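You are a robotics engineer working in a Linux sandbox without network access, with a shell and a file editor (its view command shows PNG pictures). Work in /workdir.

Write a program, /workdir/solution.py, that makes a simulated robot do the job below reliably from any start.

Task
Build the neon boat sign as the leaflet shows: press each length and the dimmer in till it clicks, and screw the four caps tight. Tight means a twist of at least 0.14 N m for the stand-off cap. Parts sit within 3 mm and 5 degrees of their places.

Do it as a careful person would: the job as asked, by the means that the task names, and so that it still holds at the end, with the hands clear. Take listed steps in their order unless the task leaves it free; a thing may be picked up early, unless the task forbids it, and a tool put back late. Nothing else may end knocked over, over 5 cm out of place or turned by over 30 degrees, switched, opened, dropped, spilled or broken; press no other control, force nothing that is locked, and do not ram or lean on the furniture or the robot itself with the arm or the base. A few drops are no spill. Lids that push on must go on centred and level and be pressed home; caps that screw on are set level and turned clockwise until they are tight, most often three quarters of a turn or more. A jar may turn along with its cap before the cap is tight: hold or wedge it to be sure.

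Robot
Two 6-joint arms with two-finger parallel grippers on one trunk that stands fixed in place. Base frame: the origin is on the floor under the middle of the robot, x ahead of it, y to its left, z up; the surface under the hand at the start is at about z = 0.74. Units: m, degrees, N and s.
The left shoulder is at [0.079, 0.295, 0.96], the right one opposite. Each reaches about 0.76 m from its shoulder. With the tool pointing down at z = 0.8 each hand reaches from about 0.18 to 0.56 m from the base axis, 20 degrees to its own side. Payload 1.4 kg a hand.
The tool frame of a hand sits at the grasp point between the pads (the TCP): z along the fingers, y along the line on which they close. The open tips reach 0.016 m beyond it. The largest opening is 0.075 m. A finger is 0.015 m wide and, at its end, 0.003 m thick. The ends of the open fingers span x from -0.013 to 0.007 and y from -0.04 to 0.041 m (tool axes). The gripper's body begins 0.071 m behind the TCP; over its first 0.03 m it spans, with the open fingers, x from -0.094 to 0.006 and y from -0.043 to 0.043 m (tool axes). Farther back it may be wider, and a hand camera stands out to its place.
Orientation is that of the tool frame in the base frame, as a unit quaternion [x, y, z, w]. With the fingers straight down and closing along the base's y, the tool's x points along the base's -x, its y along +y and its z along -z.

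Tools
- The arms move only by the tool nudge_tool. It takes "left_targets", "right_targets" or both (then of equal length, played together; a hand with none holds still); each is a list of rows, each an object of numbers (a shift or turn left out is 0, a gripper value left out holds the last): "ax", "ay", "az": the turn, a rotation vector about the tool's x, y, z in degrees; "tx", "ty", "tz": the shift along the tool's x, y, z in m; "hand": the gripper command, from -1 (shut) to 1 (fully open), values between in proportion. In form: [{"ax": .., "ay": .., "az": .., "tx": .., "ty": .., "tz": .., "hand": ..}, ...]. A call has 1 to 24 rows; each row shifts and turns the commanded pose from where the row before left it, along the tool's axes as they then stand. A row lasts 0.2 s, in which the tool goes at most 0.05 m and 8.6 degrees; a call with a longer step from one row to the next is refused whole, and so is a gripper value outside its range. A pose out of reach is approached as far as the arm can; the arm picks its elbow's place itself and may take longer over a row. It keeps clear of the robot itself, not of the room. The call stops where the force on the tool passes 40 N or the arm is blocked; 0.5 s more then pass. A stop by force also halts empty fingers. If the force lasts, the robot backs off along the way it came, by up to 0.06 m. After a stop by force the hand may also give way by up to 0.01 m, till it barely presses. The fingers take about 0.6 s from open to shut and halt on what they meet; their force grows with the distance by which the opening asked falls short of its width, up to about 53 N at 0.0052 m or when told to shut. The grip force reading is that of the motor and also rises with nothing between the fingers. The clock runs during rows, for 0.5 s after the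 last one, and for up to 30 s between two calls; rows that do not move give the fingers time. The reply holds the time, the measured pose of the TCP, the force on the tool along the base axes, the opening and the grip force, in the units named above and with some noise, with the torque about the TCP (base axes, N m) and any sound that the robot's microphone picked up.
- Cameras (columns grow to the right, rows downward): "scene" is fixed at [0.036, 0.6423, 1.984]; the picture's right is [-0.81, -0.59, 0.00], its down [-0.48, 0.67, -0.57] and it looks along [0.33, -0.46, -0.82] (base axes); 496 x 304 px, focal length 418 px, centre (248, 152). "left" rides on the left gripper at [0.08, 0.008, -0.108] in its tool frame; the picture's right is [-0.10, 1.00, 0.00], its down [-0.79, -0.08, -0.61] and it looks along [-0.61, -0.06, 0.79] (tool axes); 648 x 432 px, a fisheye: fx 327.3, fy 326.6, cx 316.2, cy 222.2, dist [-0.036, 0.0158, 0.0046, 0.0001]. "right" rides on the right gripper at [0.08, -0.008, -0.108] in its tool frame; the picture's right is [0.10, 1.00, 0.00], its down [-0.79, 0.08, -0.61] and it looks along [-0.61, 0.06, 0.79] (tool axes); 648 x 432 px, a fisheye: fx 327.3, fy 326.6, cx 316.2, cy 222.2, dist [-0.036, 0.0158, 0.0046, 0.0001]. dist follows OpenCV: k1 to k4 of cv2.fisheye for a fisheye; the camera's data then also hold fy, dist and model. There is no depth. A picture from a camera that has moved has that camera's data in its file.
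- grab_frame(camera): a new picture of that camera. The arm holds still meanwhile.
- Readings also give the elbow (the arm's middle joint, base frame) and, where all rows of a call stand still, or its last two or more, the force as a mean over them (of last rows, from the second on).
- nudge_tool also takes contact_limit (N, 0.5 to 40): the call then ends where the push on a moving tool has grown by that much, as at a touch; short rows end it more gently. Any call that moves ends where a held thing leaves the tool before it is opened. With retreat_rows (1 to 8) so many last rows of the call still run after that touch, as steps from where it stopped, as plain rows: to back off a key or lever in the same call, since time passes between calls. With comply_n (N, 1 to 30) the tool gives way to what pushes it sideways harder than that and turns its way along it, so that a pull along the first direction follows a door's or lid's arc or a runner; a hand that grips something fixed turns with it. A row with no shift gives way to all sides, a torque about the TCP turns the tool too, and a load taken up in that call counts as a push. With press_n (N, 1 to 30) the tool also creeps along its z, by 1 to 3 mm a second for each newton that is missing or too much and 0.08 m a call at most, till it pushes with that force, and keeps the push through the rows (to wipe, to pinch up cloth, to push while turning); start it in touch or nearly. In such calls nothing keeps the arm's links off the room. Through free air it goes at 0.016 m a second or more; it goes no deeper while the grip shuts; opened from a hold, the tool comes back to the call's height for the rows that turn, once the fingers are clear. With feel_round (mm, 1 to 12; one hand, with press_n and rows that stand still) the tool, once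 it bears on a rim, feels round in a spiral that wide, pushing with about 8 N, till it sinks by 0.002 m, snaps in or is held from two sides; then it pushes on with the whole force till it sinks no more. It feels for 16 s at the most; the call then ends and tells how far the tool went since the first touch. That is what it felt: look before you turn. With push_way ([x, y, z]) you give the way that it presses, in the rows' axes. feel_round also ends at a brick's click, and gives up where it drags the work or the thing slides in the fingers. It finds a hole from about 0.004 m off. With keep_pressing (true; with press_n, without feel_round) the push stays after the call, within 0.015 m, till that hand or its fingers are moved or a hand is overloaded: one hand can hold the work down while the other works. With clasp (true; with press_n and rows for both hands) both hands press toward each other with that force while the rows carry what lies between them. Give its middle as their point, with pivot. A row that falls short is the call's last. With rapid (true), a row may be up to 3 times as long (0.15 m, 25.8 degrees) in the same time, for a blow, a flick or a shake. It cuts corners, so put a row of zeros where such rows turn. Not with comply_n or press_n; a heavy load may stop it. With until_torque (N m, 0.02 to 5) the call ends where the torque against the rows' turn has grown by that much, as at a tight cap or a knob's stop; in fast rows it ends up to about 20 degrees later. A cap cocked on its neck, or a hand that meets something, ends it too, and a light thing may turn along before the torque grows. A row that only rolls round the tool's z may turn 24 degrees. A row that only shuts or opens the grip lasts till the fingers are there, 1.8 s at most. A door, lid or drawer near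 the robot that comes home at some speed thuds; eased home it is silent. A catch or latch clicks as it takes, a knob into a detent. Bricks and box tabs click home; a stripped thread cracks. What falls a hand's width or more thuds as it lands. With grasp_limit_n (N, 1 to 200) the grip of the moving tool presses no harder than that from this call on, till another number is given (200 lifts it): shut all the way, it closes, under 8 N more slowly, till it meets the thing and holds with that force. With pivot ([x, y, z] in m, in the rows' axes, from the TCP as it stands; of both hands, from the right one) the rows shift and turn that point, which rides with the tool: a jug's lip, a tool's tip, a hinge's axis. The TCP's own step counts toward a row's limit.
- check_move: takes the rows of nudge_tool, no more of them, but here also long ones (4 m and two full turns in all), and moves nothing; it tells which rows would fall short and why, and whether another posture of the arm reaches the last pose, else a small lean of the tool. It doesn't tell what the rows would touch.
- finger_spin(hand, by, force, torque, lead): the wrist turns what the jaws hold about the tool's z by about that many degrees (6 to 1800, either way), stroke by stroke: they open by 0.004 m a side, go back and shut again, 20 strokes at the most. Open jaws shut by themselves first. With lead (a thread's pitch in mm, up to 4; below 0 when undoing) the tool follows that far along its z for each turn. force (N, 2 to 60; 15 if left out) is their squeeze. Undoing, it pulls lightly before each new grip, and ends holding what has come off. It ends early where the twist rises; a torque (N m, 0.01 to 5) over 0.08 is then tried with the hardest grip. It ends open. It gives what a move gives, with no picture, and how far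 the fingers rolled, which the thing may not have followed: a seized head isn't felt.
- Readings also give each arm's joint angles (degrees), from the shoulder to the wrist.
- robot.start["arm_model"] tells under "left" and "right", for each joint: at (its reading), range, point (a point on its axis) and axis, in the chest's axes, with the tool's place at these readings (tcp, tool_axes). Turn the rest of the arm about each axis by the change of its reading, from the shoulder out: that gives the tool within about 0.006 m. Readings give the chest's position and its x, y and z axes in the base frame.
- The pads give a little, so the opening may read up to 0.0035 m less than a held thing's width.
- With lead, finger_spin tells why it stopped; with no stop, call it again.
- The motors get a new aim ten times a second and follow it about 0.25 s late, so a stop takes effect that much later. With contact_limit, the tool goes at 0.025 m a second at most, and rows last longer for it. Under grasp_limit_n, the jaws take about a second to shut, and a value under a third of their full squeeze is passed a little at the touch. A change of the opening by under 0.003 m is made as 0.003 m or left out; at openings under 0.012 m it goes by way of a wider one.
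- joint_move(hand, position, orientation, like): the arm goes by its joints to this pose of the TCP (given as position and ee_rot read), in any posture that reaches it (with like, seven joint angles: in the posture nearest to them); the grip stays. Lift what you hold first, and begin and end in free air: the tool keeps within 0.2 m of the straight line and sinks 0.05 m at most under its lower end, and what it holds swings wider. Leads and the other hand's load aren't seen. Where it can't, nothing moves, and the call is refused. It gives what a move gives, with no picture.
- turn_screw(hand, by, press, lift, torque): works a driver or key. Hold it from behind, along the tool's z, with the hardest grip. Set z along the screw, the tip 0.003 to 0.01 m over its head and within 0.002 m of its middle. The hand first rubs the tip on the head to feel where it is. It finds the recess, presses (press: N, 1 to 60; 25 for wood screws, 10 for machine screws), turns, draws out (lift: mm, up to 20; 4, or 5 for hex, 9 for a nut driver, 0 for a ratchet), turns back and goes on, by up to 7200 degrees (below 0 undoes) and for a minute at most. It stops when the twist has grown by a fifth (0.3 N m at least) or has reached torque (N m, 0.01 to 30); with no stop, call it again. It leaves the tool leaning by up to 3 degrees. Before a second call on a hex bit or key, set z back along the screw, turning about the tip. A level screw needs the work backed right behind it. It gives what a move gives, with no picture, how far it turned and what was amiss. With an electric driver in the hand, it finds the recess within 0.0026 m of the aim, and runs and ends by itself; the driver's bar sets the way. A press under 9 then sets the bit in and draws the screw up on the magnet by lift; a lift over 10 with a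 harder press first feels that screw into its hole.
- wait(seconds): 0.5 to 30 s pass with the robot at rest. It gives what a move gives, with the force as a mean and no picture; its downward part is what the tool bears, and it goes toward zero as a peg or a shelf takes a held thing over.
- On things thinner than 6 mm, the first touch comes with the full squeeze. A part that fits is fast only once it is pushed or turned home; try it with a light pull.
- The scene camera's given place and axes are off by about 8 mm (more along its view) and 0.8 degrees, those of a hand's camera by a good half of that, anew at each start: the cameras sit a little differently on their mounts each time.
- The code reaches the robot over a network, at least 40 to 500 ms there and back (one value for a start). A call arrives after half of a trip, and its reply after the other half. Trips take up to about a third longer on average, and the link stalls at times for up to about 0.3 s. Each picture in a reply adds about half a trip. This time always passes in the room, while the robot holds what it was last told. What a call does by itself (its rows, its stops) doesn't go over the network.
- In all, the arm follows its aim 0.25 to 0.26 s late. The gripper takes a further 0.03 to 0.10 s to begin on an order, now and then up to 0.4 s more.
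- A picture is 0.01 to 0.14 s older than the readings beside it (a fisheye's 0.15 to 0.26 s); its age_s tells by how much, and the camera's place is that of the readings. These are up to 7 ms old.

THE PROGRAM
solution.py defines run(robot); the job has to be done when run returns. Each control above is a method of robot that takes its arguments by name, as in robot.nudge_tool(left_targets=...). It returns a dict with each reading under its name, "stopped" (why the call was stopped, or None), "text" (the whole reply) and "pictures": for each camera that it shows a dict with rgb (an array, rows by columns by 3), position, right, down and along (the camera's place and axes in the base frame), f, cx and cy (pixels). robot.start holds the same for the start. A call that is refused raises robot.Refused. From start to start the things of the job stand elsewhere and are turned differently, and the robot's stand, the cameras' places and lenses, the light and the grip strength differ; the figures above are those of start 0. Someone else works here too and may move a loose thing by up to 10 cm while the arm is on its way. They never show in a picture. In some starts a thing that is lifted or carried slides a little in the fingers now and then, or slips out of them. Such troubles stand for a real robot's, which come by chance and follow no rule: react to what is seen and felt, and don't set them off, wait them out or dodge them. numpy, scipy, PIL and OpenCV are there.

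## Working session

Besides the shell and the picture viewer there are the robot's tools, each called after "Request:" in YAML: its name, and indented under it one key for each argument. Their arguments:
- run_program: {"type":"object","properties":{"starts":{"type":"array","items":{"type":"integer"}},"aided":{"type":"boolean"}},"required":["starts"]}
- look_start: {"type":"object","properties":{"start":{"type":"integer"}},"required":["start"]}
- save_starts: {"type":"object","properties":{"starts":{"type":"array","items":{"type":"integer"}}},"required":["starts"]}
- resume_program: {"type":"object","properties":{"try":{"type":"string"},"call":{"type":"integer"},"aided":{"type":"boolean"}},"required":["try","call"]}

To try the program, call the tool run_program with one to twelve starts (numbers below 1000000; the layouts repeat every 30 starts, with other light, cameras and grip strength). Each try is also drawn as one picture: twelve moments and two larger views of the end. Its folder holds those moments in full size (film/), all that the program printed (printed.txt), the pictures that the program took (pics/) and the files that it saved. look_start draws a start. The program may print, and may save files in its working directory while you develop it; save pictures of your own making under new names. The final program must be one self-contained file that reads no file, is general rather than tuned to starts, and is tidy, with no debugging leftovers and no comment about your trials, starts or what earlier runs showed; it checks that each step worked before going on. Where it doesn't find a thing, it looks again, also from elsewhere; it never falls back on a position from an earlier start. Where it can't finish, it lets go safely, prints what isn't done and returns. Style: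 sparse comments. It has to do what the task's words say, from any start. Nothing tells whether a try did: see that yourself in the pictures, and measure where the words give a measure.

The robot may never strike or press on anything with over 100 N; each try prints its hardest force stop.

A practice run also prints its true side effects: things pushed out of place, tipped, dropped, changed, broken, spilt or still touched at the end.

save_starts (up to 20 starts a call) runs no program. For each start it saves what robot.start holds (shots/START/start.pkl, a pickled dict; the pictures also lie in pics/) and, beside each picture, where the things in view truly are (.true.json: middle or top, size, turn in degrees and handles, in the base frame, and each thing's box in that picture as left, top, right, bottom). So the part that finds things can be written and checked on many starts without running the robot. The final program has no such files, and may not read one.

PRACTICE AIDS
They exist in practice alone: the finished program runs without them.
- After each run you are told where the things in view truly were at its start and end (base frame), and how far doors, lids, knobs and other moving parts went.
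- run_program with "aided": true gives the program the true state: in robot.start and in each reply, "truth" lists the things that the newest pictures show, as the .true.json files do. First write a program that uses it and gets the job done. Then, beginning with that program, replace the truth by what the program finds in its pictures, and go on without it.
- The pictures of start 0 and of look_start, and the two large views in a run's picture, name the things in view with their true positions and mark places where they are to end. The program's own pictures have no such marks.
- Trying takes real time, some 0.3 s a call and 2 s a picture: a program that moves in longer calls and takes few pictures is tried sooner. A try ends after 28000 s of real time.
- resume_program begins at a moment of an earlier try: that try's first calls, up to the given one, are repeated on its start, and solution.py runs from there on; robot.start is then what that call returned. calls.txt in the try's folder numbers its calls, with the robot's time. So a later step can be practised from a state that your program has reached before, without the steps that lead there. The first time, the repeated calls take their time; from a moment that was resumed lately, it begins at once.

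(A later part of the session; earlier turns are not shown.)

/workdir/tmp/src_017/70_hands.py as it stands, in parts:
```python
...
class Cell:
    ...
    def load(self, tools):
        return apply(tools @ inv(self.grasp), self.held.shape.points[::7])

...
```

```bash
cd /workdir; cat src/10_geom.py | sed -n 1,170p
```

```text
"""Builds the neon boat sign with two arms, working from the hand cameras."""
import contextlib
import functools
import itertools

import cv2
import numpy as np
from scipy.spatial.transform import Rotation

TABLE_Z = 0.74
BOARD_Z = 0.7665
UP = np.array([0.0, 0.0, 1.0])
DOWN = np.diag([-1.0, 1.0, -1.0])
SIDE = {'left': 1, 'right': -1}


class Trouble(Exception):
    """A step did not work out; it may be tried again."""


# ---------------------------------------------------------------- geometry

def pose(rot=None, pos=(0.0, 0.0, 0.0)):
    rot, pos = np.eye(3) if rot is None else np.asarray(rot), np.asarray(pos, float)
    out = np.zeros(np.broadcast_shapes(rot.shape[:-2], pos.shape[:-1]) + (4, 4))
    out[..., :3, :3], out[..., :3, 3], out[..., 3, 3] = rot, pos, 1
    return out


def turn(axis, degrees):
    a = np.radians(degrees)
    i, j = (axis + 1) % 3, (axis + 2) % 3
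    out = np.zeros(np.shape(a) + (3, 3))
    out[..., axis, axis] = 1
    out[..., i, i] = out[..., j, j] = np.cos(a)
    out[..., j, i], out[..., i, j] = np.sin(a), -np.sin(a)
    return out


def inv(m):
    rot = np.swapaxes(m[..., :3, :3], -1, -2)
    return pose(rot, -(rot @ m[..., :3, 3:])[..., 0])


def apply(m, points):
    points = np.asarray(points, float)
    if m.ndim == 2:
        return points @ m[:3, :3].T + m[:3, 3]
    return points @ np.swapaxes(m[..., :3, :3], -1, -2) + m[..., None, :3, 3]


def twist(x):
    return pose(Rotation.from_rotvec(x[3:]).as_matrix(), x[:3])


def untwist(m):
    return np.concatenate([m[..., :3, 3], Rotation.from_matrix(m[..., :3, :3]).as_rotvec()], -1)


def shifted(m, offset):
    out = np.array(m)
    out[..., :3, 3] += offset
    return out


def flat_pose(x, y, z, yaw):
    return pose(turn(2, yaw), np.stack(np.broadcast_arrays(x, y, z), -1))


def yaw_of(m):
    return np.degrees(np.arctan2(m[..., 1, 0], m[..., 0, 0]))


def unit(v):
    return v / np.maximum(np.linalg.norm(v, axis=-1, keepdims=True), 1e-12)


def norm(v):
    return np.linalg.norm(v, axis=-1)


def angle_between(a, b):
    return np.degrees(np.arccos(np.clip(np.sum(unit(a) * unit(b), -1), -1, 1)))


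def blend(a, b, count):
    """Poses on the straight way from a to b, without a."""
    t = np.arange(1, count + 1)[:, None] / count
    spin = untwist(inv(a) @ b)[3:]
    return pose(a[:3, :3] @ Rotation.from_rotvec(spin * t).as_matrix(), a[:3, 3] + t * (b[:3, 3] - a[:3, 3]))


def grid(*axes):
    return np.stack(np.meshgrid(*axes, indexing='ij'), -1).reshape(-1, len(axes))


# ---------------------------------------------------------------- kinematics

JOINT_AXES = (2, 1, 1, 1, 2, 0)
LINKS = ((0.02, 0, 0), (0, 0, 0.264), (0.245, 0, 0.06), (0.0741, 0, 0), (0, 0, 0))
FLANGE = pose([[0, 0, 1], [0, 1, 0], [-1, 0, 0]], (0.1663, 0, -0.044))
LINK_MASSES = ((1, 1.47, (0, 0, 0.13)), (2, 0.98, (0.12, 0, 0.055)), (3, 0.47, (0.055, 0, 0.03)),
               (4, 0.4, (0, 0, 0)), (5, 0.75, (0.07, 0, -0.01)))


def arm_root(hand):
    return np.array([0.06, 0.3 * SIDE[hand], 0.96])


def link_frames(hand, q):
    frames = [pose(turn(2, q[..., 0]), arm_root(hand))]
    for j in range(1, 6):
        frames.append(frames[-1] @ pose(turn(JOINT_AXES[j], q[..., j]), LINKS[j - 1]))
    return frames


def forward(hand, q):
    return link_frames(hand, q)[-1] @ FLANGE


def inverse(hand, m):
    """Joint angles for tool poses; NaN where the arm is too short."""
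    rot = m[..., :3, :3]
    wrist = m[..., :3, 3] - 0.1663 * rot[..., 2] - 0.044 * rot[..., 0] - arm_root(hand)
    q1 = np.degrees(np.arctan2(wrist[..., 1], wrist[..., 0]))
    local = turn(2, -q1) @ rot
    q5 = np.degrees(np.arcsin(np.clip(local[..., 1, 2], -1, 1)))
    pitch = np.arctan2(-local[..., 2, 2], local[..., 0, 2])
    rest = turn(2, -q5) @ turn(1, -np.degrees(pitch)) @ local
    q6 = np.degrees(np.arctan2(rest[..., 2, 1], rest[..., 1, 1]))
    out = np.hypot(wrist[..., 0], wrist[..., 1]) - 0.02 - 0.0741 * np.cos(pitch)
    high = wrist[..., 2] + 0.0741 * np.sin(pitch)
    a, b, d = 0.264, np.hypot(0.245, 0.06), np.hypot(out, high)
    with np.errstate(invalid='ignore'):
        q2 = np.degrees(np.arctan2(out, high) - np.arccos((a * a + d * d - b * b) / (2 * a * d)))
        q3 = np.degrees(np.pi / 2 - np.arccos((a * a + b * b - d * d) / (2 * a * b)) + np.arctan2(0.06, 0.245))
    return np.stack([q1, q2, q3, np.degrees(pitch) - q2 - q3, q5, q6], -1)


def jacobian(hand, q, point=None):
    """Rows: shift of the point (m) and turn (rad) for one radian of each joint."""
    frames = link_frames(hand, q)
    point = (frames[-1] @ FLANGE)[..., :3, 3] if point is None else point
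    axes = [f[..., :3, a] for f, a in zip(frames, JOINT_AXES)]
    return np.stack([np.concatenate([np.cross(a, point - f[..., :3, 3]), a], -1) for a, f in zip(axes, frames)], -1)


def weight_torque(hand, q):
    frames = link_frames(hand, q)
    torque, mass, moment = np.zeros(np.shape(q)), 0.0, 0.0
    for j, m, centre in LINK_MASSES[::-1]:
        mass += m
        moment = moment + m * (frames[j][..., :3, :3] @ np.array(centre, float) + frames[j][..., :3, 3])
        lever, axis = moment - mass * frames[j][..., :3, 3], frames[j][..., :3, JOINT_AXES[j]]
        torque[..., j] = 9.81 * (lever[..., 0] * axis[..., 1] - lever[..., 1] * axis[..., 0])
    return torque


def read_joints(hand, reply):
    """Joint readings, sharpened by the finer reading of the tool's position."""
    j, side = reply[hand + '_joint angles'], SIDE[hand]
    q = np.array([-side * j[0], j[1], j[3] - 90, j[4], side * (j[5] - 90), -side * j[6]])
    jac = np.radians(jacobian(hand, q)[:3])
    miss = np.array(reply[hand + '_position']) - forward(hand, q)[:3, 3]
    return q + jac.T @ np.linalg.solve(jac @ jac.T + np.eye(3) * 0.002 ** 2, miss)
```

```bash
cd /workdir/runs; python3 - <<'E'
import pickle,numpy as np
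np.set_printoptions(precision=1,suppress=True,linewidth=200)
S,C=pickle.load(open('018_start0/calls.pkl','rb'))
for n,name,k,r in C:
    if n>=210 and n<=228 and 'time_s' in r:
        print(n,name,len(k.get('left_targets',[])),[a for a in k if a!='left_targets'],r['time_s'],np.array(r['left_joint angles']),np.array(r['left_ft_force']),r.get('stopped'))
        if n in (218,219): print(r['text'][:900])
E
```

```text
210 nudge_tool 21 ['until_torque'] 387.3 [ 11.3  71.9   0.   39.1  50.8  50.9 -63. ] [-14.9   0.8   0.7] None
211 nudge_tool 2 [] 388.8 [ 11.5  72.2   0.   38.1  51.5  50.9 -63.1] [-2.2  0.7  0.3] None
212 nudge_tool 21 [] 393.8 [ 26.5  66.5   0.   48.9  42.7 124.9  58.3] [-9.9  7.2  0.3] None
214 nudge_tool 2 ['grasp_limit_n'] 396.7 [ 26.3  66.4   0.   48.7  42.9 124.8  58.3] [ 4.4 -1.5  0. ] None
215 nudge_tool 21 ['until_torque'] 404.6 [ 11.1  74.9   0.   32.1  56.5  50.6 -63.9] [-13.1   0.5   1.7] None
216 nudge_tool 2 [] 406.2 [ 11.2  75.    0.   32.   56.8  50.7 -63.8] [ 7.1 -1.3 -0.7] None
217 nudge_tool 21 [] 411.2 [ 27.6  65.4   0.   48.5  53.6 126.2  55.9] [-20.6  10.2   9.3] None
219 joint_move 0 ['hand', 'position', 'like', 'orientation'] 412.9 [ 27.6  65.7   0.   47.8  54.2 126.2  56.1] [-19.7   7.8   9.2] None
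time_s: 412.9
left_position: [0.565, 0.1132, 0.7962]
left_ee_rot: [-0.264, 0.908, 0.162, 0.282]
left_ft_force: [-19.7, 7.8, 9.2]
left_moment: [-0.15, 0.0, -0.22]
left_width: 0.041
left_grip_force: 0.0
left_joint angles: [27.6, 65.7, 0.0, 47.8, 54.2, 126.2, 56.1]
left_elbow: [0.291, 0.1789, 1.069]
right_position: [0.1937, -0.5385, 1.0058]
right_ee_rot: [0.506, 0.86, -0.034, 0.046]
right_ft_force: [0.3, -0.6, -0.6]
right_moment: [-0.01, -0.06, 0.02]
right_width: 0.0355
right_grip_force: 0.2
right_joint angles: [-60.3, 4.1, 0.0, 93.7, 75.7, 90.7, 0.6]
right_elbow: [0.0791, -0.3339, 1.2229]
chest position: [-0.0001, -0.0001, 0.96]
chest axes: [[1.0, 0.0, 0.0004], [0.0, 1.0, 0.0], [-0.0004, 0.0, 1.0]]
220 nudge_tool 12 [] 416.1 [ 27.3  65.7   0.   47.6  54.2 125.5  56.1] [-14.4   2.3  12.3] None
221 nudge_tool 15 [] 420.0 [ 27.3  64.4   0.   50.6  51.7 125.4  56. ] [-2.8 -5.8 17.5] None
222 nudge_tool 13 [] 423.4 [ 27.3  64.3   0.   50.7  51.7 125.4  56. ] [-2.5 -5.  15.6] None
223 nudge_tool 3 ['grasp_limit_n'] 426.5 [ 27.5  64.    0.   50.7  51.4 125.4  55.9] [-0.6  1.  -0.6] None
224 nudge_tool 2 [] 428.1 [ 27.6  64.    0.   50.7  51.4 125.4  55.8] [ 3.5 -2.   0.3] None
225 nudge_tool 2 [] 429.7 [ 27.6  63.9   0.   50.7  51.4 125.4  55.8] [ 3.6 -2.7  0.7] None
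226 nudge_tool 4 [] 431.3 [ 27.6  63.8   0.   48.6  53.8 125.4  56.4] [-8.3  5.  -1.7] None
227 nudge_tool 6 [] 433.4 [ 27.6  62.9   0.   42.4  60.6 125.4  56. ] [-1.5  0.3 -4.2] None
```

```bash
cd /workdir; cat tmp/v.py; python3 tmp/v.py 018_start0 63 64 65 66
```

```text
exec(open('/workdir/dev/an.py').read())
d=sys.argv[1];shots,calls=load_run(d)
ims=[]
for n in map(int,sys.argv[2:]):
    im=cv2.imread(shots[n]['file'])[20:340,130:520][::-1,::-1].copy();cv2.putText(im,str(n),(4,14),0,.5,(0,255,255),1);ims.append(im)
sheet(ims,3)
```

View /workdir/tmp/m.png

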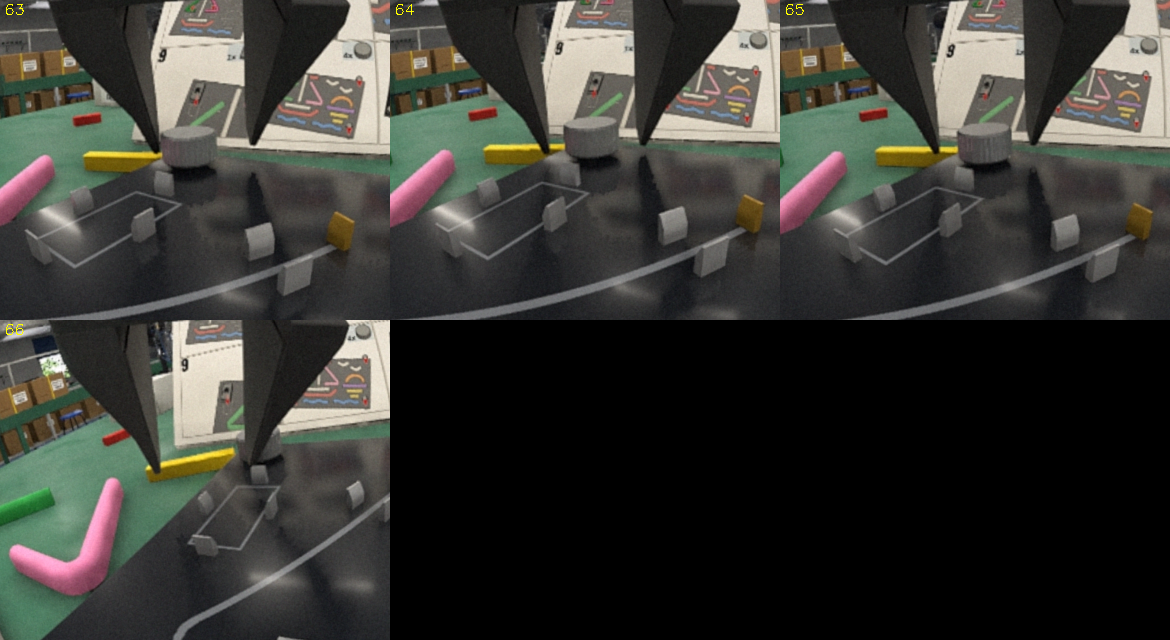

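```bash
cd /workdir/runs; for s in 6 4 0 3; do echo == $s; grep -E "^MOVE cap|^  off|hover miss|TROUBLE the cap does not go" 018_start$s/log.txt | cut -c1-170 | sed 's/\[\]//' | awk '/^MOVE/{print substr($0,1,130);next} /hover/{h=$0;sub(/.*hover miss/,"",h);next} /off/{print $0, "  H" h;next} {print}' | head -42; done
```

```text
== 6
MOVE cap right cost 4.1 carry [ 0.27 -0.14] from [ 0.58 -0.23  0.74] to [-0.16  0.12] hold [-2.03 -0.91 19.4 ] tilt 12 t 203.5 cal
MOVE cap left cost 0.9 seat None from [ 0.4  -0.21  0.74] to [-0.16  0.12] hold [-5.31  3.86 18.51] tilt 41 t 210.9 call 129
  off [0.18 0.18 0.18 1.54 1.54 1.54 7.47 7.47 7.47] F [-2.8  0.4  4.5] [([0.474, -0.238, 0.746], -109.0, 0)]   H [-0.72 -0.79 -0.89  1.06 -0.24  2.  ] worst 1.0
  off [1.61 1.61 1.61 3.94 3.94 3.94 7.81 7.81 7.81] F [-3.9  1.4  4.3] [([0.474, -0.238, 0.746], -109.0, 0)]   H [ 0.33 -0.8  -0.01  2.45 -0.49  0.93] worst 1.2
  off [ 0.01  0.01  0.01 -0.5  -0.5  -0.5   7.05  7.05  7.05] F [-3.8  2.1  4.6] [([0.474, -0.238, 0.746], -109.0, 0)]   H [-0.33 -0.74  0.2   1.24 -0.89  1.9 ] worst 1.0
  off [0.88 0.88 0.88 2.94 2.94 2.94 7.57 7.57 7.57] F [-3.2  1.1  4.9] [([0.474, -0.238, 0.746], -109.0, 0)]   H [ 0.12 -0.39 -1.46  1.55 -0.36  1.61] worst 0.9
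  off [-1.87 -1.87 -1.87 -2.61 -2.61 -2.61  7.62  7.62  7.62] F [-4.   1.8  5.8] [([0.474, -0.238, 0.746], -109.0, 0)]   H [-0.54 -0.26 -0.32 -0.31 -1.34  3.91] worst 2.0
  off [1.17 1.17 1.17 4.07 4.07 4.07 7.6  7.6  7.6 ] F [-3.3  0.6  4.2] [([0.474, -0.238, 0.746], -109.0, 0)]   H [ 0.55 -1.42  0.77  1.63 -0.12  1.77] worst 1.3
TROUBLE the cap does not go into its place 
MOVE cap left cost 0.6 seat None from [0.63 0.21 0.74] to [-0.16  0.12] hold [-5.38 -1.14 19.19] tilt 33 t 289.1 call 190
  off [0.8  0.8  0.8  0.68 0.68 0.68 8.3  8.3  8.3 ] F [-3.8  1.9  6.3] [([0.474, -0.238, 0.746], -109.0, 0)]   H [ 0.51 -0.4  -0.72 -0.43 -0.26  0.29] worst 1.0
  off [0.92 0.92 0.92 0.48 0.48 0.48 8.19 8.19 8.19] F [-5.   1.7  5.3] [([0.474, -0.238, 0.746], -109.0, 0)]   H [-0.76  0.29 -2.43 -0.4   0.29  0.44] worst 0.6
  off [ 1.33  1.33  1.33 -0.43 -0.43 -0.43  7.67  7.67  7.67] F [-5.4  1.1  4. ] [([0.474, -0.238, 0.746], -109.0, 0)]   H [-0.31  0.57 -0.15 -0.63 -0.43  0.59] worst 0.9
  off [1.93 1.93 1.93 4.46 4.46 4.46 7.44 7.44 7.44] F [-7.   2.8  5.3] [([0.474, -0.238, 0.746], -109.0, 0)]   H [-0.29 -0.52 -0.37 -1.39  0.69  2.17] worst 1.2
  off [ 0.26  0.26  0.26 -3.19 -3.19 -3.19  7.73  7.73  7.73] F [-5.2  0.9  5. ] [([0.474, -0.238, 0.746], -109.0, 0)]   H [ 0.39  0.52 -0.82 -1.37 -0.97  1.71] worst 1.3
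  off [1.77 1.77 1.77 3.37 3.37 3.37 7.41 7.41 7.41] F [-4.4  1.2  5. ] [([0.474, -0.238, 0.746], -109.0, 0)]   H [ 1.81 -0.29 -0.17 -1.47  0.62  2.47] worst 2.6
TROUBLE the cap does not go into its place 
MOVE cap left cost 1.5 seat None from [0.65 0.24 0.74] to [-0.16  0.12] hold [-5.38  1.14 19.19] tilt 33 t 358.6 call 249
  off [ 0.65  0.65  0.65 -0.2  -0.2  -0.2   9.24  9.24  9.24] F [-4.8  1.3  5.3] [([0.474, -0.238, 0.746], -109.0, 0)]   H [ 2.58  0.46  2.19 -1.73 -0.78  1.84] worst 3.7
  off [-1.18 -1.18 -1.18 -2.18 -2.18 -2.18  9.37  9.37  9.37] F [-4.1  1.5  5.6] [([0.474, -0.238, 0.746], -109.0, 0)]   H [-0.68  0.28  0.1  -2.22 -0.77  2.83] worst 1.4
  off [-0.41 -0.41 -0.41 -0.98 -0.98 -0.98  9.36  9.36  9.36] F [-5.6  1.1  4.8] [([0.474, -0.238, 0.746], -109.0, 0)]   H [-0.28 -0.21  0.45 -2.04 -0.57  2.47] worst 1.3
  off [1.49 1.49 1.49 3.66 3.66 3.66 9.3  9.3  9.3 ] F [-1.3  0.8  4.7] [([0.474, -0.238, 0.746], -109.0, 0)]   H [ 0.41  0.27 -0.3  -1.48 -0.04  2.14] worst 1.1
  off [-0.64 -0.64 -0.64 -2.58 -2.58 -2.58  9.18  9.18  9.18] F [-5.1  1.5  3.9] [([0.474, -0.238, 0.746], -109.0, 0)]   H [-0.75  0.48  0.77 -2.36 -0.94  2.66] worst 1.3
  off [1.41 1.41 1.41 3.4  3.4  3.4  9.17 9.17 9.17] F [-4.1  0.8  5.1] [([0.474, -0.238, 0.746], -109.0, 0)]   H [ 0.93  0.47  1.   -1.42  0.66  2.42] worst 1.2
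TROUBLE the cap does not go into its place 
MOVE cap left cost 0.6 seat None from [0.44 0.24 0.74] to [-0.16  0.12] hold [-2.73 -3.03 19.56] tilt 24 t 429.8 call 309
  off [0.95 0.95 0.95 1.87 1.87 1.87 8.52 8.52 8.52] F [ 0.9 -0.1  6.8] [([0.474, -0.238, 0.746], -109.0, 0)]   H [ 0.24 -0.03  2.62  0.29 -0.43 -2.91] worst 1.5
  off [-0.23 -0.23 -0.23 -1.41 -1.41 -1.41  8.52  8.52  8.52] F [-4.1  1.5  4.4] [([0.474, -0.238, 0.746], -109.0, 0)]   H [ 0.38 -0.58 -0.55 -0.03 -0.34 -2.69] worst 1.5
  off [ 0.1   0.1   0.1  -0.34 -0.34 -0.34  8.47  8.47  8.47] F [-8.1  2.9  5. ] [([0.474, -0.238, 0.746], -109.0, 0)]   H [-1.   -0.08 -1.19  0.45 -0.33 -2.62] worst 1.3
  off [1.09 1.09 1.09 2.61 2.61 2.61 8.39 8.39 8.39] F [-7.7  2.2  4.4] [([0.474, -0.238, 0.746], -109.0, 0)]   H [-1.49  0.91 -4.43  0.62  1.07 -2.87] worst 1.4
  off [-1.73 -1.73 -1.73 -2.58 -2.58 -2.58  3.58  3.58  3.58] F [-5.4  1.8  4.1] [([0.474, -0.238, 0.746], -109.0, 0)]   H [-0.37 -0.49  0.78  0.01 -1.08 -2.57] worst 1.3
== 4
  off [-2.68 -2.26 -2.62 -2.38 -1.47 -1.46 -1.47 -1.46  8.59  6.65  8.3   7.2 ] F [-0.8  0.2  3.1] [([0.549, 0.015, 0.784], 88.0, 1)]   H [ 0.98 -0.51  1.44 -0.46  0.97 -0.08] worst 1.1
  off [1.24 1.28 1.24 1.27 1.96 2.01 1.97 1.99 8.62 4.8  8.05 5.88] F [-3.3  2.1  2.5] [([0.552, 0.011, 0.783], 88.0, 2)]   H [ 0.25 -0.16  0.95  0.06  1.19 -0.02] worst 1.7
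MOVE cap right cost 4.7 carry [0.32 0.07] from [ 0.43 -0.29  0.74] to [-0.16  0.12] hold [-0.51 -0.22 18.5 ] tilt 0 t 241.5 call 1
MOVE cap left cost 0.7 seat None from [0.31 0.07 0.74] to [-0.16  0.12] hold [-3.68  4.09 19.19] tilt 33 t 270.7 call 162
  off [1.25 1.25 1.25 2.07 2.07 2.07 8.41 8.41 8.41] F [-2.9  1.8  5.8]    H [ 0.43 -1.2   1.2   1.72 -0.89 -0.42] worst 1.0
  off [1.87 1.87 1.87 0.22 0.22 0.22 8.74 8.74 8.74] F [-9.4  2.9  3.6]    H [-1.17  0.09 -2.29  2.77 -0.66 -1.47] worst 1.4
  off [ 0.29  0.29  0.29 -1.03 -1.03 -1.03  9.    9.    9.  ] F [-4.4  1.1  5.1]    H [ 0.48 -0.77  1.19  2.07 -1.19 -0.74] worst 1.1
  off [2.26 2.26 2.26 3.78 3.78 3.78 8.68 8.68 8.68] F [-8.   2.8  3.8]    H [ 0.59 -0.79  2.71  2.31 -0.35 -0.97] worst 1.2
  off [-0.84 -0.84 -0.84 -1.51 -1.51 -1.51  8.82  8.82  8.82] F [-8.2  3.1  3.6]    H [ 0.17 -1.24  4.36  1.15 -1.48  0.53] worst 1.4
  off [1.47 1.47 1.47 2.56 2.56 2.56 8.73 8.73 8.73] F [-7.5  3.1  5.2]    H [ 0.74 -0.94  1.86  2.01 -0.24 -0.26] worst 1.0
TROUBLE the cap does not go into its place 
MOVE cap left cost 0.7 seat None from [0.56 0.26 0.74] to [-0.16  0.12] hold [-5.38 -1.14 19.19] tilt 33 t 350.6 call 221
  off [ 0.57  0.57  0.57  0.91  0.91  0.91 12.33 12.33 12.33] F [-7.7  3.2  4.9]    H [ 1.26  0.06  1.39  0.02  1.11 -0.54] worst 1.2
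  off [-0.51 -0.51 -0.51 -2.82 -2.82 -2.82 12.52 12.52 12.52] F [-5.8  1.3  6. ]    H [ 0.65  0.55  0.12 -0.35  0.86 -0.63] worst 0.9
  off [ 0.08  0.08  0.08  1.63  1.63  1.63 12.23 12.23 12.23] F [-11.1   3.7   4.6]    H [ 0.68 -0.48  1.09 -0.74  0.97  0.21] worst 1.2
  off [ 1.    1.    1.    2.07  2.07  2.07 12.33 12.33 12.33] F [-3.7  1.2  5.6]    H [ 0.26 -0.67 -1.12  0.09  1.82 -0.54] worst 1.4
  off [-0.04 -0.04 -0.04 -0.82 -0.82 -0.82 12.52 12.52 12.52] F [-9.5  3.4  5.3]    H [-0.29  0.61  0.48 -0.64  1.36 -0.11] worst 1.1
  off [ 2.32  2.32  2.32  7.02  7.02  7.02 11.83 11.83 11.83] F [-12.8   5.8   3.9]    H [ 1.07 -0.49  1.09  0.03  2.8   0.01] worst 1.4
TROUBLE the cap does not go into its place 
MOVE cap left cost 1.0 seat None from [0.54 0.19 0.74] to [-0.16  0.12] hold [-3.68 -4.09 19.19] tilt 33 t 420.5 call 276
  off [ 0.34  0.34  0.34  1.13  1.13  1.13 10.33 10.33 10.33] F [-7.5  3.2  5.4]    H [ 0.54 -0.13  2.01 -0.68 -0.1   1.34] worst 0.7
  off [ 1.05  1.05  1.05 -0.44 -0.44 -0.44 10.17 10.17 10.17] F [-8.7  3.1  4.6]    H [-0.14  0.52  3.05 -0.55 -0.43  0.75] worst 1.5
  off [ 1.09  1.09  1.09 -0.96 -0.96 -0.96 10.08 10.08 10.08] F [-4.8  1.4  4.5]    H [ 1.15  0.51  3.19 -0.48 -0.43  0.76] worst 1.3
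  off [2.76 2.76 2.76 5.46 5.46 5.46 9.23 9.23 9.23] F [-4.3  0.8  5.5]    H [ 0.21  0.25  0.38 -0.55  0.6   1.53] worst 0.8
  off [-2.21 -2.21 -2.21 -3.54 -3.54 -3.54  5.05  5.05  5.05] F [-5.5  2.6  3.6]    H [ 0.62 -0.15 -1.26 -1.17 -0.26  2.09] worst 1.5
  off [ 2.47  2.47  2.47  3.91  3.91  3.91 10.28 10.28 10.28] F [-11.3   4.9   3.2]    H [-0.3   0.54  0.07  0.62  1.    0.25] worst 1.4
TROUBLE the cap does not go into its place 
MOVE cap left cost 1.3 seat None from [0.59 0.29 0.74] to [-0.16  0.12] hold [-5.38  1.14 19.19] tilt 33 t 477.6 call 324
MOVE cap right cost 5.1 carry [0.32 0.07] from [ 0.57 -0.38  0.74] to [-0.16  0.12] hold [-2.18 -0.46 19.4 ] tilt 12 t 481.0 call 
MOVE cap left cost 0.9 seat None from [0.32 0.07 0.74] to [-0.16  0.12] hold [ 0.57  5.47 19.19] tilt 33 t 512.1 call 344
MOVE cap right cost 5.1 carry [0.32 0.07] from [ 0.47 -0.43  0.74] to [-0.16  0.12] hold [-0.54 -0.12 18.5 ] tilt 0 t 523.1 call 3
MOVE cap left cost 1.3 seat None from [ 0.32 -0.    0.74] to [-0.16  0.12] hold [ 3.68  4.09 19.19] tilt 33 t 560.6 call 369
== 0
MOVE cap right cost 10.2 carry [ 0.32 -0.14] from [ 0.67 -0.12  0.74] to [-0.16  0.12] hold [-6.62 -4.71 23.45] tilt 38 t 195.6 ca
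MOVE cap right cost 11.8 carry [ 0.32 -0.14] from [ 0.67 -0.12  0.74] to [-0.16  0.12] hold [-6.62 -4.71 23.45] tilt 38 t 219.4 ca
MOVE cap right cost 12.7 carry [ 0.32 -0.19] from [ 0.67 -0.11  0.74] to [-0.16  0.12] hold [-7.46 -3.23 23.45] tilt 38 t 222.0 ca
MOVE cap right cost 13.1 carry [ 0.32 -0.19] from [ 0.67 -0.11  0.74] to [-0.16  0.12] hold [-7.97 -1.61 23.45] tilt 38 t 242.4 ca
MOVE cap right cost 4.5 carry [ 0.32 -0.22] from [ 0.58 -0.28  0.74] to [-0.16  0.12] hold [-2.03 -0.91 19.4 ] tilt 12 t 245.0 cal
MOVE cap left cost 0.8 seat None from [ 0.32 -0.22  0.74] to [-0.16  0.12] hold [ 0.57  5.47 19.19] tilt 33 t 274.3 call 149
MOVE cap left cost 1.6 seat None from [ 0.31 -0.22  0.74] to [-0.16  0.12] hold [ 2.75  4.76 19.19] tilt 33 t 295.3 call 159
  off [1.39 1.39 1.39 0.01 0.01 0.01 7.42 7.42 7.42] F [-10.8   3.7   4. ]    H [-0.01 -0.24  0.45  2.99 -1.58 -1.52] worst 1.5
  off [0.45 0.45 0.45 2.32 2.32 2.32 7.06 7.06 7.06] F [-2.3  0.9  5.8]    H [-1.23  0.12 -2.34  1.99 -0.5   0.47] worst 1.1
  off [-0.49 -0.49 -0.49 -0.17 -0.17 -0.17  1.9   1.9   1.9 ] F [-10.2   3.2   3.2]    H [-0.77 -0.1  -0.79  1.7  -1.37  0.3 ] worst 0.8
== 3
MOVE cap right cost 0.3 seat None from [ 0.57 -0.48  0.74] to [-0.16  0.12] hold [-4.08  0.   19.56] tilt 24 t 207.7 call 116
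MOVE cap right cost 0.3 seat None from [ 0.52 -0.58  0.74] to [-0.16  0.12] hold [-2.73  3.03 19.56] tilt 24 t 216.0 call 119
  off [0.05 0.05 0.05 0.07 0.07 0.07 2.   2.   2.  ] F [-2.4 -1.3  4.5] [([0.558, -0.481, 0.746], -132.0, 0)]   H [ 1.48 -0.11  4.59  1.88  0.83 -0.06] worst 1.3
MOVE cap right cost 0.3 seat None from [ 0.51 -0.65  0.74] to [-0.16 -0.12] hold [-3.3   2.4  19.56] tilt 24 t 430.2 call 203
  off [-0.24 -0.24 -0.24  1.33  1.33  1.33  8.14  8.14  8.14] F [-2.7 -2.9  9.5]    H [-0.59  0.35  0.47  0.43  0.42 -1.13] worst 1.3
  off [-0.81 -0.81 -0.81  0.79  0.79  0.79  7.99  7.99  7.99] F [-2.4 -4.2  7.6]    H [-0.44 -0.76 -0.2   0.05  0.49 -0.32] worst 0.9
  off [ 1.41  1.41  1.41 -1.19 -1.19 -1.19  3.07  3.07  3.07] F [-1.4 -0.8  3. ]    H [-1.02 -1.03  0.45  0.34  0.42 -0.58] worst 1.5
```

```bash
cd /workdir; cat src/20_shapes.py; sed -n 1,260p src/30_vision.py
```

```text
# ---------------------------------------------------------------- the kit (mm; board: x right, y up)

MM = 0.001
BOARD_HALF = np.array([0.18, 0.135])
CLIP_HEIGHT, SEAT_HEIGHT = 0.0105, 0.002
STUDS = grid((160, -160), (-115, 115))
D_SECTION = np.array([(-6, 4.5), (-6, 0), (-2, 0), (2, 0), (6, 0), (6, 4.5)]
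                     + [(6 * np.cos(a), 9 + 6 * np.sin(a)) for a in np.linspace(0, np.pi, 9)]) * MM


def resample(line, step):
    run = np.concatenate([[0], np.cumsum(norm(np.diff(line, axis=0)))])
    at = np.linspace(0, run[-1], max(int(round(run[-1] / step)), 1) + 1)
    return np.stack([np.interp(at, run, column) for column in line.T], 1)


def filleted(corners, radius):
    corners = np.array(corners, float)
    out = [corners[0]]
    for a, b, c in zip(corners, corners[1:], corners[2:]):
        u, v = unit(a - b), unit(c - b)
        half = np.arccos(u @ v) / 2
        centre = b + unit(u + v) * radius / np.sin(half)
        spokes = [b + w * radius / np.tan(half) - centre for w in (u, v)]
        out += list(centre + radius * unit(np.linspace(*spokes, 16)))
    return np.array(out + [corners[-1]])


def tangents(line):
    return unit(np.gradient(line, axis=0))


def sweep(line, section):
    across = np.cross(UP, tangents(line))
    return line[:, None] + across[:, None] * section[:, :1] + UP * section[:, 1:]


class Shape:
    """A solid made of rings, resting on z = 0, with the line along which it can be gripped."""

    def __init__(self, name, colour, rings, line, width, turns=(0,)):
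        self.name, self.colour, self.rings, self.line, self.width, self.turns = name, colour, rings, line, width, turns
        self.points = rings.reshape(-1, 3)
        self.height, self.radius = self.points[:, 2].max(), norm(self.points[:, :2]).max()
        self.upright, self.on_side, self.core = self, None, rings[2:-2].mean(1)
        along, around = np.diff(rings, axis=0), np.roll(rings, -1, 1) - rings
        faces = unit(np.cross(around[:-1] + around[1:], along + np.roll(along, -1, 1)))
        edges = [(rings[:-1] + along / 2, along, faces, np.roll(faces, 1, 1))]
        for end, sign in ((0, -1), (-1, 1)):
            lid = np.broadcast_to(sign * unit(along[end].mean(0)), faces[end].shape)
            edges.append((rings[end] + around[end] / 2, around[end], faces[end], lid))
        self.edges = [np.concatenate([e[i].reshape(-1, 3) for e in edges]) for i in range(4)]
        self.end = np.repeat([0, 1, 2], [e[0].size // 3 for e in edges])

    def outline(self, eye):
        """Points of the silhouette seen from the eye, the outward directions there, and the end that each is on."""
        at, along, first, second = self.edges
        rim = np.sum((eye - at) * first, 1) * np.sum((eye - at) * second, 1) < 0
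        at, out = at[rim], unit(np.cross(along[rim], eye - at[rim]))
        out *= np.sign(np.sum(out * (first + second)[rim], 1, keepdims=True))
        core = self.core - eye
        free = np.all(norm(core) ** 2 - (unit(at + 0.0015 * out - eye) @ core.T) ** 2 > 0.006 ** 2, 1)
        return at[free], out[free], self.end[rim][free]

    def squashed(self, grasp, scale):
        """The shape as it looks when it gives between the pads."""
        rings = apply(grasp, apply(inv(grasp), self.rings) * (1, scale, 1))
        return Shape(self.name, self.colour, rings, self.line, self.width)


def make_length(name, colour, path, turns=(0,)):
    line = resample(np.c_[path, np.zeros(len(path))] * MM, 0.004)
    shape = Shape(name, colour, sweep(line, D_SECTION), line, 0.012, turns)
    if len(path) == 2:
        foot_to_the_left = pose(turn(0, 90), (0, 0.0075, 0.006))
        shape.on_side = Shape(name, colour, apply(foot_to_the_left, shape.rings), line, 0.015)
        shape.on_side.upright = shape
    return shape


def make_straight(name, colour, length):
    return make_length(name, colour, [(-length / 2, 0), (length / 2, 0)], (0, 180))


def make_dimmer():
    line = np.linspace((-0.025, 0, 0), (0.025, 0, 0), 13)
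    section = resample(np.array([(-13, 0), (13, 0), (13, 15), (-13, 15), (-13, 0)]) * MM, 0.0041)[:-1]
    return Shape('dimmer', 'grey', sweep(line, section), line, 0.026, (0, 180))


def make_cap():
    rim = turn(2, np.arange(0, 360, 7.5)) @ (0.012, 0, 0)
    return Shape('cap', 'steel', rim + np.linspace(0, 0.012, 3)[:, None, None] * UP, np.zeros((1, 3)), 0.024, range(0, 360, 15))


class Place:
    """Where a part belongs on the board, and the clips that take it."""

    def __init__(self, shape, x, y, clips=(), yaw=0):
        self.shape, self.seat = shape, flat_pose(x * MM, y * MM, SEAT_HEIGHT, yaw)
        self.clips, self.state, self.part = np.reshape(clips, (-1, 2)) * MM, 'empty', None
        self.turned, self.tries = 0, 0


def make_places():
    """The leaflet's steps, in their order."""
    u, a = np.linspace(-58, 58, 117), np.linspace(0, np.pi, 90)
    wave = make_length('wave', 'blue', np.c_[u, 4.9 * np.sin(u * np.pi / 29)], (0, 180))
    hull = make_length('hull', 'red', filleted([(-82, 15), (-56, -15), (56, -15), (82, 15)], 18))
    jib = make_length('jib', 'green', filleted([(28, 44), (-34, -44), (28, -44)], 9))
    mainsail = make_length('mainsail', 'pink', filleted([(-32, 49), (38, -49), (-32, -49)], 9))
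    sun = make_length('sun', 'orange', np.c_[40 * np.cos(a), 40 * np.sin(a) - 20])
    gull = make_length('gull', 'white', filleted([(-24, 7.5), (0, -8), (24, 7.5)], 9))
    cap = make_cap()
    return [Place(wave, -70, -108, [(-29, 0), (29, 0)]), Place(wave, 70, -108, [(-29, 0), (29, 0)]),
            Place(hull, -60, -59, [(-42, -15), (42, -15)]),
            Place(make_straight('deck line', 'white', 104), -60, -41, [(-34.5, 0), (34.5, 0)]),
            Place(make_straight('mast', 'white', 140), -60, 48, [(-49, 0), (30.5, 0)], 90),
            Place(make_straight('pennant', 'red', 36), -25, 113, [(0, 0)]),
            Place(jib, -114, 32, [(17.5, 28.5), (6, -44)]),
            Place(mainsail, -2, 37, [(-19.5, 31.5), (-7.5, -49)]),
            Place(make_straight('horizon', 'purple', 112), 108, -22, [(-28, 0), (28, 0)]),
            Place(sun, 108, 16, [(-30, 6.7), (30, 6.7)]),
            Place(make_straight('long gleam', 'yellow', 72), 108, -50, [(-24.5, 0), (24.5, 0)]),
            Place(make_straight('short gleam', 'yellow', 40), 108, -78, [(0, 0)]),
            Place(gull, 52, 100.5, [(-14.6, 1), (14.6, 1)]), Place(gull, 112, 74.4, [(-14.6, 1), (14.6, 1)]),
            Place(make_dimmer(), -150, 58, [(0, 0)], 90)] + [Place(cap, x, y, [(0, 0)]) for x, y in STUDS]


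# ---------------------------------------------------------------- the hand (tool frame)

MOUNT = {'left': pose(Rotation.from_matrix([[-0.0972, -0.7871, -0.6091], [0.9953, -0.0768, -0.0596],
                                            [0.0002, -0.6121, 0.7908]]).as_matrix(), (0.0798, 0.0079, -0.1073)),
         'right': pose(Rotation.from_matrix([[0.0978, -0.787, -0.6091], [0.9952, 0.0773, 0.06],
                                             [-0.0002, -0.6121, 0.7908]]).as_matrix(), (0.0799, -0.0079, -0.1073))}
FINGER_CORNERS = np.array([
    [(5.94, 0, 16), (6.41, 2.37, 16), (6.41, 7.23, -11.49), (6.51, 23.21, -50), (-4.49, -0.82, 16), (-46.71, 1.56, -31.18)],
    [(5.25, 0, 16), (6.62, 2.87, 16), (6.34, 7.87, -11.12), (6.62, 23.69, -50), (-4.43, -0.13, 16), (-46.81, 2.18, -31.08)]]) * MM
FINGER_RINGS = np.array([[(6.4, 0, z), (6.4, thick, z), (back, thick, z), (back, 0, z)] for z, thick, back in
                         ((16, 2.7, -4.5), (-11.3, 7.6, -29), (-31, 15.6, -47), (-50, 23.5, -52), (-71, 24, -52))]) * MM
WIDE_OPEN = 0.075


def finger(points, side, opening):
    return (points + np.array([0, opening / 2, 0])) * np.array([1, side, 1])
# ---------------------------------------------------------------- pictures

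TABLE_RGB = np.array([76.0, 130.0, 102.0])
COLOURS = {  # hue from, to; saturation from, to; least brightness
    'table': (136, 168, 0.27, 0.54, 35), 'red': (-14, 15, 0.48, 1, 65), 'orange': (16, 41, 0.55, 1, 115),
    'yellow': (43, 72, 0.42, 1, 100), 'green': (105, 141, 0.54, 1, 65), 'blue': (196, 225, 0.58, 1, 85),
    'purple': (255, 298, 0.35, 1, 75), 'pink': (310, 348, 0.22, 0.75, 100), 'white': (0, 360, 0, 0.22, 135),
    'grey': (0, 360, 0, 0.2, 72), 'floor': (195, 235, 0.25, 0.7, 45)}


def sample(image, at):
    at = np.asarray(at, np.float32)
    return cv2.remap(image, at[..., 0], at[..., 1], cv2.INTER_LINEAR)


def disc(radius):
    return cv2.getStructuringElement(cv2.MORPH_ELLIPSE, (2 * radius + 1,) * 2)


def table_gain(rgb, otherwise):
    """Channel gains that give the green table top its usual colour."""
    pixels = rgb[:340:3, ::3].reshape(-1, 3).astype(float)
    r, g, b = pixels.T
    green = (g > 1.35 * r) & (g < 2.2 * r) & (g > 1.1 * b) & (g < 1.55 * b) & (g > 60)
    return TABLE_RGB / np.median(pixels[green], 0) if green.sum() > 600 else otherwise


class Picture:
    def __init__(self, shot, gain, mount, opening):
        self.focal, self.centre = np.array([shot['f'], shot['fy']]), np.array([shot['cx'], shot['cy']])
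        self.dist, self.opening, self.masks = shot['dist'], opening, {}
        self.rgb = cv2.GaussianBlur(shot['rgb'].astype(np.float32), (0, 0), 0.7) * gain.astype(np.float32)
        self.hsv = cv2.cvtColor(self.rgb, cv2.COLOR_RGB2HSV)
        self.camera = self.tool = None
        self.set_mount(mount)

    def set_mount(self, mount):
        self.mount = mount
        clear = np.zeros(self.rgb.shape[:2], np.uint8)
        cv2.circle(clear, tuple(int(c) for c in self.centre), int(1.07 * self.focal[0]), 1, -1)
        slides = grid((0.008, -0.05), np.linspace(-0.062, 0.062, 5), (-0.052, -0.09))
        solids = [slides] + [finger(FINGER_RINGS[i:i + 2].reshape(-1, 3), side, self.opening)
                             for side in (1, -1) for i in range(3)]
        for solid in solids:
            cv2.fillConvexPoly(clear, cv2.convexHull(self.project(apply(inv(mount), solid)).astype(np.int32)), 0)
        self.clear = cv2.erode(clear, disc(4), borderValue=0).astype(np.float32)

    def place(self, tool):
        self.tool, self.camera = tool, tool @ self.mount

    def project(self, points):
        off = np.maximum(norm(points[..., :2]), 1e-9)
        angle = np.minimum(np.arctan2(off, points[..., 2]), 1.5)
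        bent = angle * np.polyval([*self.dist[::-1], 1], angle ** 2)
        return points[..., :2] * (bent / off)[..., None] * self.focal + self.centre

    def mask(self, colour, shade=0.0):
        """One where the picture has this colour, and the given value where it has it in shade."""
        hue, saturation, value = np.moveaxis(self.hsv, -1, 0)
        if colour == 'steel':  # it takes on the light and the colours around it
            return np.float32(((0.35 - saturation) / 0.15).clip(0, 1) * ((value - 35) / 70).clip(0, 1))
        if (colour, shade) not in self.masks:
            low, high, pale, strong, dim = COLOURS[colour]
            tinted = ((hue - low) % 360 <= high - low) & (saturation >= pale) & (saturation <= strong)
            self.masks[colour, shade] = np.float32(tinted * np.maximum(value >= dim, shade * (value >= 0.56 * dim)))
        return self.masks[colour, shade]

    def pixels(self, frame, points):
        return self.project(apply(inv(self.camera) @ frame, points))


def plane_points(half, step, z=0.0):
    x, y = (np.arange(-h, h + step / 2, step) for h in half)
    return np.stack(np.broadcast_arrays(x, y[:, None], z), -1)


# ---------------------------------------------------------------- fitting models to edges

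def profiles(picture, to_camera, points, across, reach):
    """Pixel rows across the given points, in half-pixel steps, and a pixel's size at each."""
    at, across = apply(to_camera, points), across @ to_camera[:3, :3].T
    size = norm(at) / picture.focal[0]
    steps = np.arange(-2 * reach, 2 * reach + 1) / 2
    return picture.project(at[:, None] + (across * size[:, None])[:, None] * steps[:, None]), size, steps


def summit(strength, choice, steps):
    rows, best = np.arange(len(choice)), choice.argmax(1).clip(2, len(steps) - 3)
    a, b, c = (strength[rows, best + d] for d in (-2, 0, 2))
    return steps[best] + np.clip(0.5 * (a - c) / np.minimum(a - 2 * b + c, -1e-6), -0.75, 0.75), choice[rows, best]


def measure_edges(picture, to_camera, points, across, reach, inside, clear):
    """Finds, across each point, where a mask ends. Gives offsets (px), pixel sizes, found and visible."""
    at, size, steps = profiles(picture, to_camera, points, across, reach + 3)
    rgb, member, free = sample(picture.rgb, at), sample(inside, at), sample(clear, at)
    strength, steps = norm(rgb[:, 6:-2] - rgb[:, 2:-6]), steps[4:-4]
    gate = (member[:, :-8] - member[:, 8:]).clip(0) * free[:, :-8] * free[:, 8:]
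    offset, score = summit(strength, np.minimum(strength, 30 + strength / 4) * gate * (1 - 0.3 * (steps / reach) ** 2), steps)
    return offset, size, score > 10, free[:, len(steps) // 2:len(steps) // 2 + 9].min(1) > 0.5


def measure_lines(picture, to_camera, points, across, reach, widths, clear):
    """The same for thin light lines of the given apparent widths."""
    at, size, steps = profiles(picture, to_camera, points, across, reach + 14)
    grey, free = sample(picture.rgb, at).min(-1), sample(clear, at)
    half = np.clip(np.rint(widths / size), 2, 11).astype(int)[:, None]
    rows, columns = np.arange(len(points))[:, None], np.arange(24, len(steps) - 24)
    left, right = grey[rows, columns - 2 * half], grey[rows, columns + 2 * half]
    strength = sum(grey[rows, columns + k * (half // 2)] for k in (-1, 0, 1)) / 3 - (left + right) / 2
    gate = (abs(left - right) < 0.5 * strength) * free[rows, columns - 2 * half] * free[rows, columns + 2 * half]
    offset, score = summit(strength, np.minimum(strength, 20 + strength / 4) * gate, steps[columns])
    visible = (free[:, len(steps) // 2] > 0.5) & (widths / size > 1.2)
    return offset, size, (score > 11) & visible, visible


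class Fit:
    """Refines a pose on measured edges. The guess is trusted as far as the spreads (m, degrees) about the pivot say.
    Glare may move all edges outward alike, by about the swell (px)."""

    def __init__(self, measure, guess, spreads, reaches, pivot=(0, 0, 0), start=None, swell=0.001):
        prior = np.diag(1 / np.r_[spreads[:3], np.radians(spreads[3:]), swell] ** 2)
        about = pose(None, pivot)
        self.pose = guess if start is None else start
        for reach in reaches:
            points, across, offset, size, found, visible, trust = (np.concatenate(c) for c in zip(*measure(self.pose, reach)))
            jac = (np.c_[across, np.cross(points - pivot, across), size] / size[:, None])[found]
            away, step = np.r_[untwist(inv(guess @ about) @ self.pose @ about), 0], np.zeros(7)
            for scale in (reach, reach / 2, reach / 4, reach / 4):
                weight = trust[found] / (1 + ((offset[found] - jac @ step) / scale) ** 2) ** 2
                information = jac.T @ (jac * weight[:, None])
                step = np.linalg.solve(information + prior, jac.T @ (weight * offset[found]) - prior @ away)
            self.pose = self.pose @ about @ twist(step[:6]) @ inv(about)
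        miss = np.full(len(offset), 9.0)
        miss[found] = abs(offset[found] - jac @ step)
        self.count, self.visible = int((miss < 1.2).sum()), int((visible | found).sum())
        self.share = self.count / max(self.visible, 1)
        self.misfit = np.mean(np.minimum(miss[visible | found], 2) ** 2) if self.visible else 4.0
        self.information, self.covariance = information[:6, :6], np.linalg.inv(information + prior)[:6, :6]
        self.swell=step[6] #dbg
        self.surprise = (away + step) @ prior @ (away + step)


def outline_in(picture, frame, shape):
    eye = apply(inv(frame), picture.camera[:3, 3])
    if shape.name == 'cap' and not is_raised(frame):  # its side mirrors the table, so only its top stands out
        rim = shape.rings[-1]
        return rim, unit(np.cross(np.cross(UP, rim), eye - rim)), np.zeros(len(rim))
    return shape.outline(eye)


def shape_edges(picture, frame, shape, reach, clear=None, trust=1.0):
    to_camera = inv(picture.camera) @ frame
    points, across, _ = outline_in(picture, frame, shape)
    clear = picture.clear if clear is None else clear
    shade = 0.45 if is_raised(frame) else 0.7
    found = measure_edges(picture, to_camera, points, across, reach, picture.mask(shape.colour, shade), clear)
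    return points, across, *found, np.full(len(points), trust)


def fit_shape(pictures, shape, guess, spreads, reaches, pivot=(0, 0, 0), start=None):
    return Fit(lambda frame, reach: [shape_edges(p, frame, shape, reach) for p in pictures],
               guess, spreads, reaches, pivot, start, 0.5)


def fit_mount(hand, pictures):
    """Finds the camera's true place on the hand from the outline of the fingers."""
    def outline(picture):
        points, across = [], []
        for corners, side in zip(FINGER_CORNERS, (SIDE[hand], -SIDE[hand])):
            c = finger(corners, side, picture.opening)
            for a, b, count, ends in ((0, 1, 2, 0.3), (1, 2, 7, 0.1), (2, 3, 10, 0.12), (5, 4, 14, 0.08)):
                at = c[a] + np.linspace(ends, 1 - ends, count)[:, None] * (c[b] - c[a])
                points.append(at)
                across.append(side * unit(np.cross(c[b] - c[a], at - eye)))
        return np.concatenate(points), np.concatenate(across)

    def backdrop(picture):
        return picture.mask('table') + picture.mask('floor') * (picture.hsv[..., 2] > 80)

    def measure(to_camera, reach):
        for p, (points, across) in zip(pictures, outlines):
            found = measure_edges(p, to_camera, points, across, reach, 1 - backdrop(p), np.ones_like(p.clear))
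            yield points, across, *found, np.ones(len(points))

    eye, nominal = MOUNT[hand][:3, 3], inv(MOUNT[hand])
    outlines = [outline(p) for p in pictures]
    sideways = np.arange(-10.5, 11, 1.5)
    shifts, score = grid(sideways, sideways, np.arange(-24, 25, 3)) @ nominal[:3, :3] * MM, 0
    for p, (points, across) in zip(pictures, outlines):
        outer, inner = (sample(backdrop(p), p.project(apply(nominal, points + side * across + shifts[:, None])))
                        for side in (MM, -MM))
        score = score + (outer - inner).sum(1)
    fit = Fit(measure, nominal, (0.006,) * 3 + (0.35,) * 3, (6, 4, 3, 3), eye,
              nominal @ pose(None, shifts[score.argmax()]))
    log('mount',hand,fit.count,fit.share,np.sqrt(np.diag(fit.covariance))*S6,untwist(fit.pose@MOUNT[hand])*S6) #dbg
    return inv(fit.pose) if fit.count > 80 else None


# ---------------------------------------------------------------- seeing the board

def printed_lines(places):
    lines = [apply(p.seat, p.shape.line[1:-1]) * (1, 1, 0) for p in places if p.state == 'empty' and p.shape.width < 0.013]
    lines = [resample(line, 0.005) for line in lines] or [np.zeros((2, 3))]
    return np.concatenate(lines), np.concatenate([tangents(line) for line in lines])


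def board_rim():
    t = np.linspace(-0.95, 0.95, 30)
    sides = [(np.c_[t, t * 0 + s], (0, s, 0)) for s in (1, -1)] + [(np.c_[t * 0 + s, t], (s, 0, 0)) for s in (1, -1)]
    points = np.concatenate([at * (BOARD_HALF - 0.0005) for at, _ in sides])
    return np.c_[points, np.zeros(len(points))], np.repeat([out for _, out in sides], len(t), 0).astype(float)


def covered(picture, solids):
    """The picture's clear pixels, less those behind the given (pose, shape) pairs."""
    clear = picture.clear.astype(np.uint8)
    for frame, shape in solids:
        rings = picture.pixels(frame, shape.rings).astype(np.int32)
        for pair in zip(rings, rings[1:]):
            cv2.fillConvexPoly(clear, cv2.convexHull(np.concatenate(pair)), 0)
    return cv2.erode(clear, disc(2)).astype(np.float32)


def fit_board(picture, places, guess, spreads, reaches, held=(), start=None):
    lines, along = printed_lines(places)
    rim, outward = board_rim()
    seated = [p for p in places if p.state == 'seated' and p.shape.width < 0.013]
    clear = covered(picture, held)
    bare = covered(picture, [*held, *[(guess @ p.seat, p.shape) for p in places if p.state != 'empty']])

    def measure(frame, reach):
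        to_camera = inv(picture.camera) @ frame
        eye = inv(to_camera)[:3, 3]
        across = unit(np.cross(along, lines - eye))
        widths = 0.003 * abs(np.sum(across * np.cross(UP, along), 1))
        yield lines, across, *measure_lines(picture, to_camera, lines, across, reach, widths, bare), np.full(len(lines), 2.0)
        far = np.sum((eye - rim) * outward, 1) < 0
        across = unit(np.cross(np.cross(UP, outward), eye - rim))[far]
        found = measure_edges(picture, to_camera, rim[far], across, reach, 1 - picture.mask('table'), bare)
        yield rim[far], across, *found, np.full(far.sum(), 0.4)
        for p in seated:
            points, across, *found = shape_edges(picture, frame @ p.seat, p.shape, reach, clear, 0.4)
            yield apply(p.seat, points), across @ p.seat[:3, :3].T, *found

    return Fit(measure, guess, spreads, reaches, apply(inv(guess), picture.tool[:3, 3]), start)


def best_match(image, anchors, patterns, weights):
    """Lays each pattern of weighted points (in cells) at each anchor; gives the best score and anchor of each."""
    flat = np.array([1, image.shape[1]])
    anchors, patterns = np.rint(anchors).astype(int), np.rint(patterns).astype(int)
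    scores = np.array([image.take((anchors @ flat)[:, None] + p, mode='clip') @ np.float32(weights) for p in patterns @ flat])
    return scores.max(1), anchors[scores.argmax(1)]


def spun(points, yaws):
    return apply(pose(turn(2, np.asarray(yaws, float))), points)[..., :2]
```

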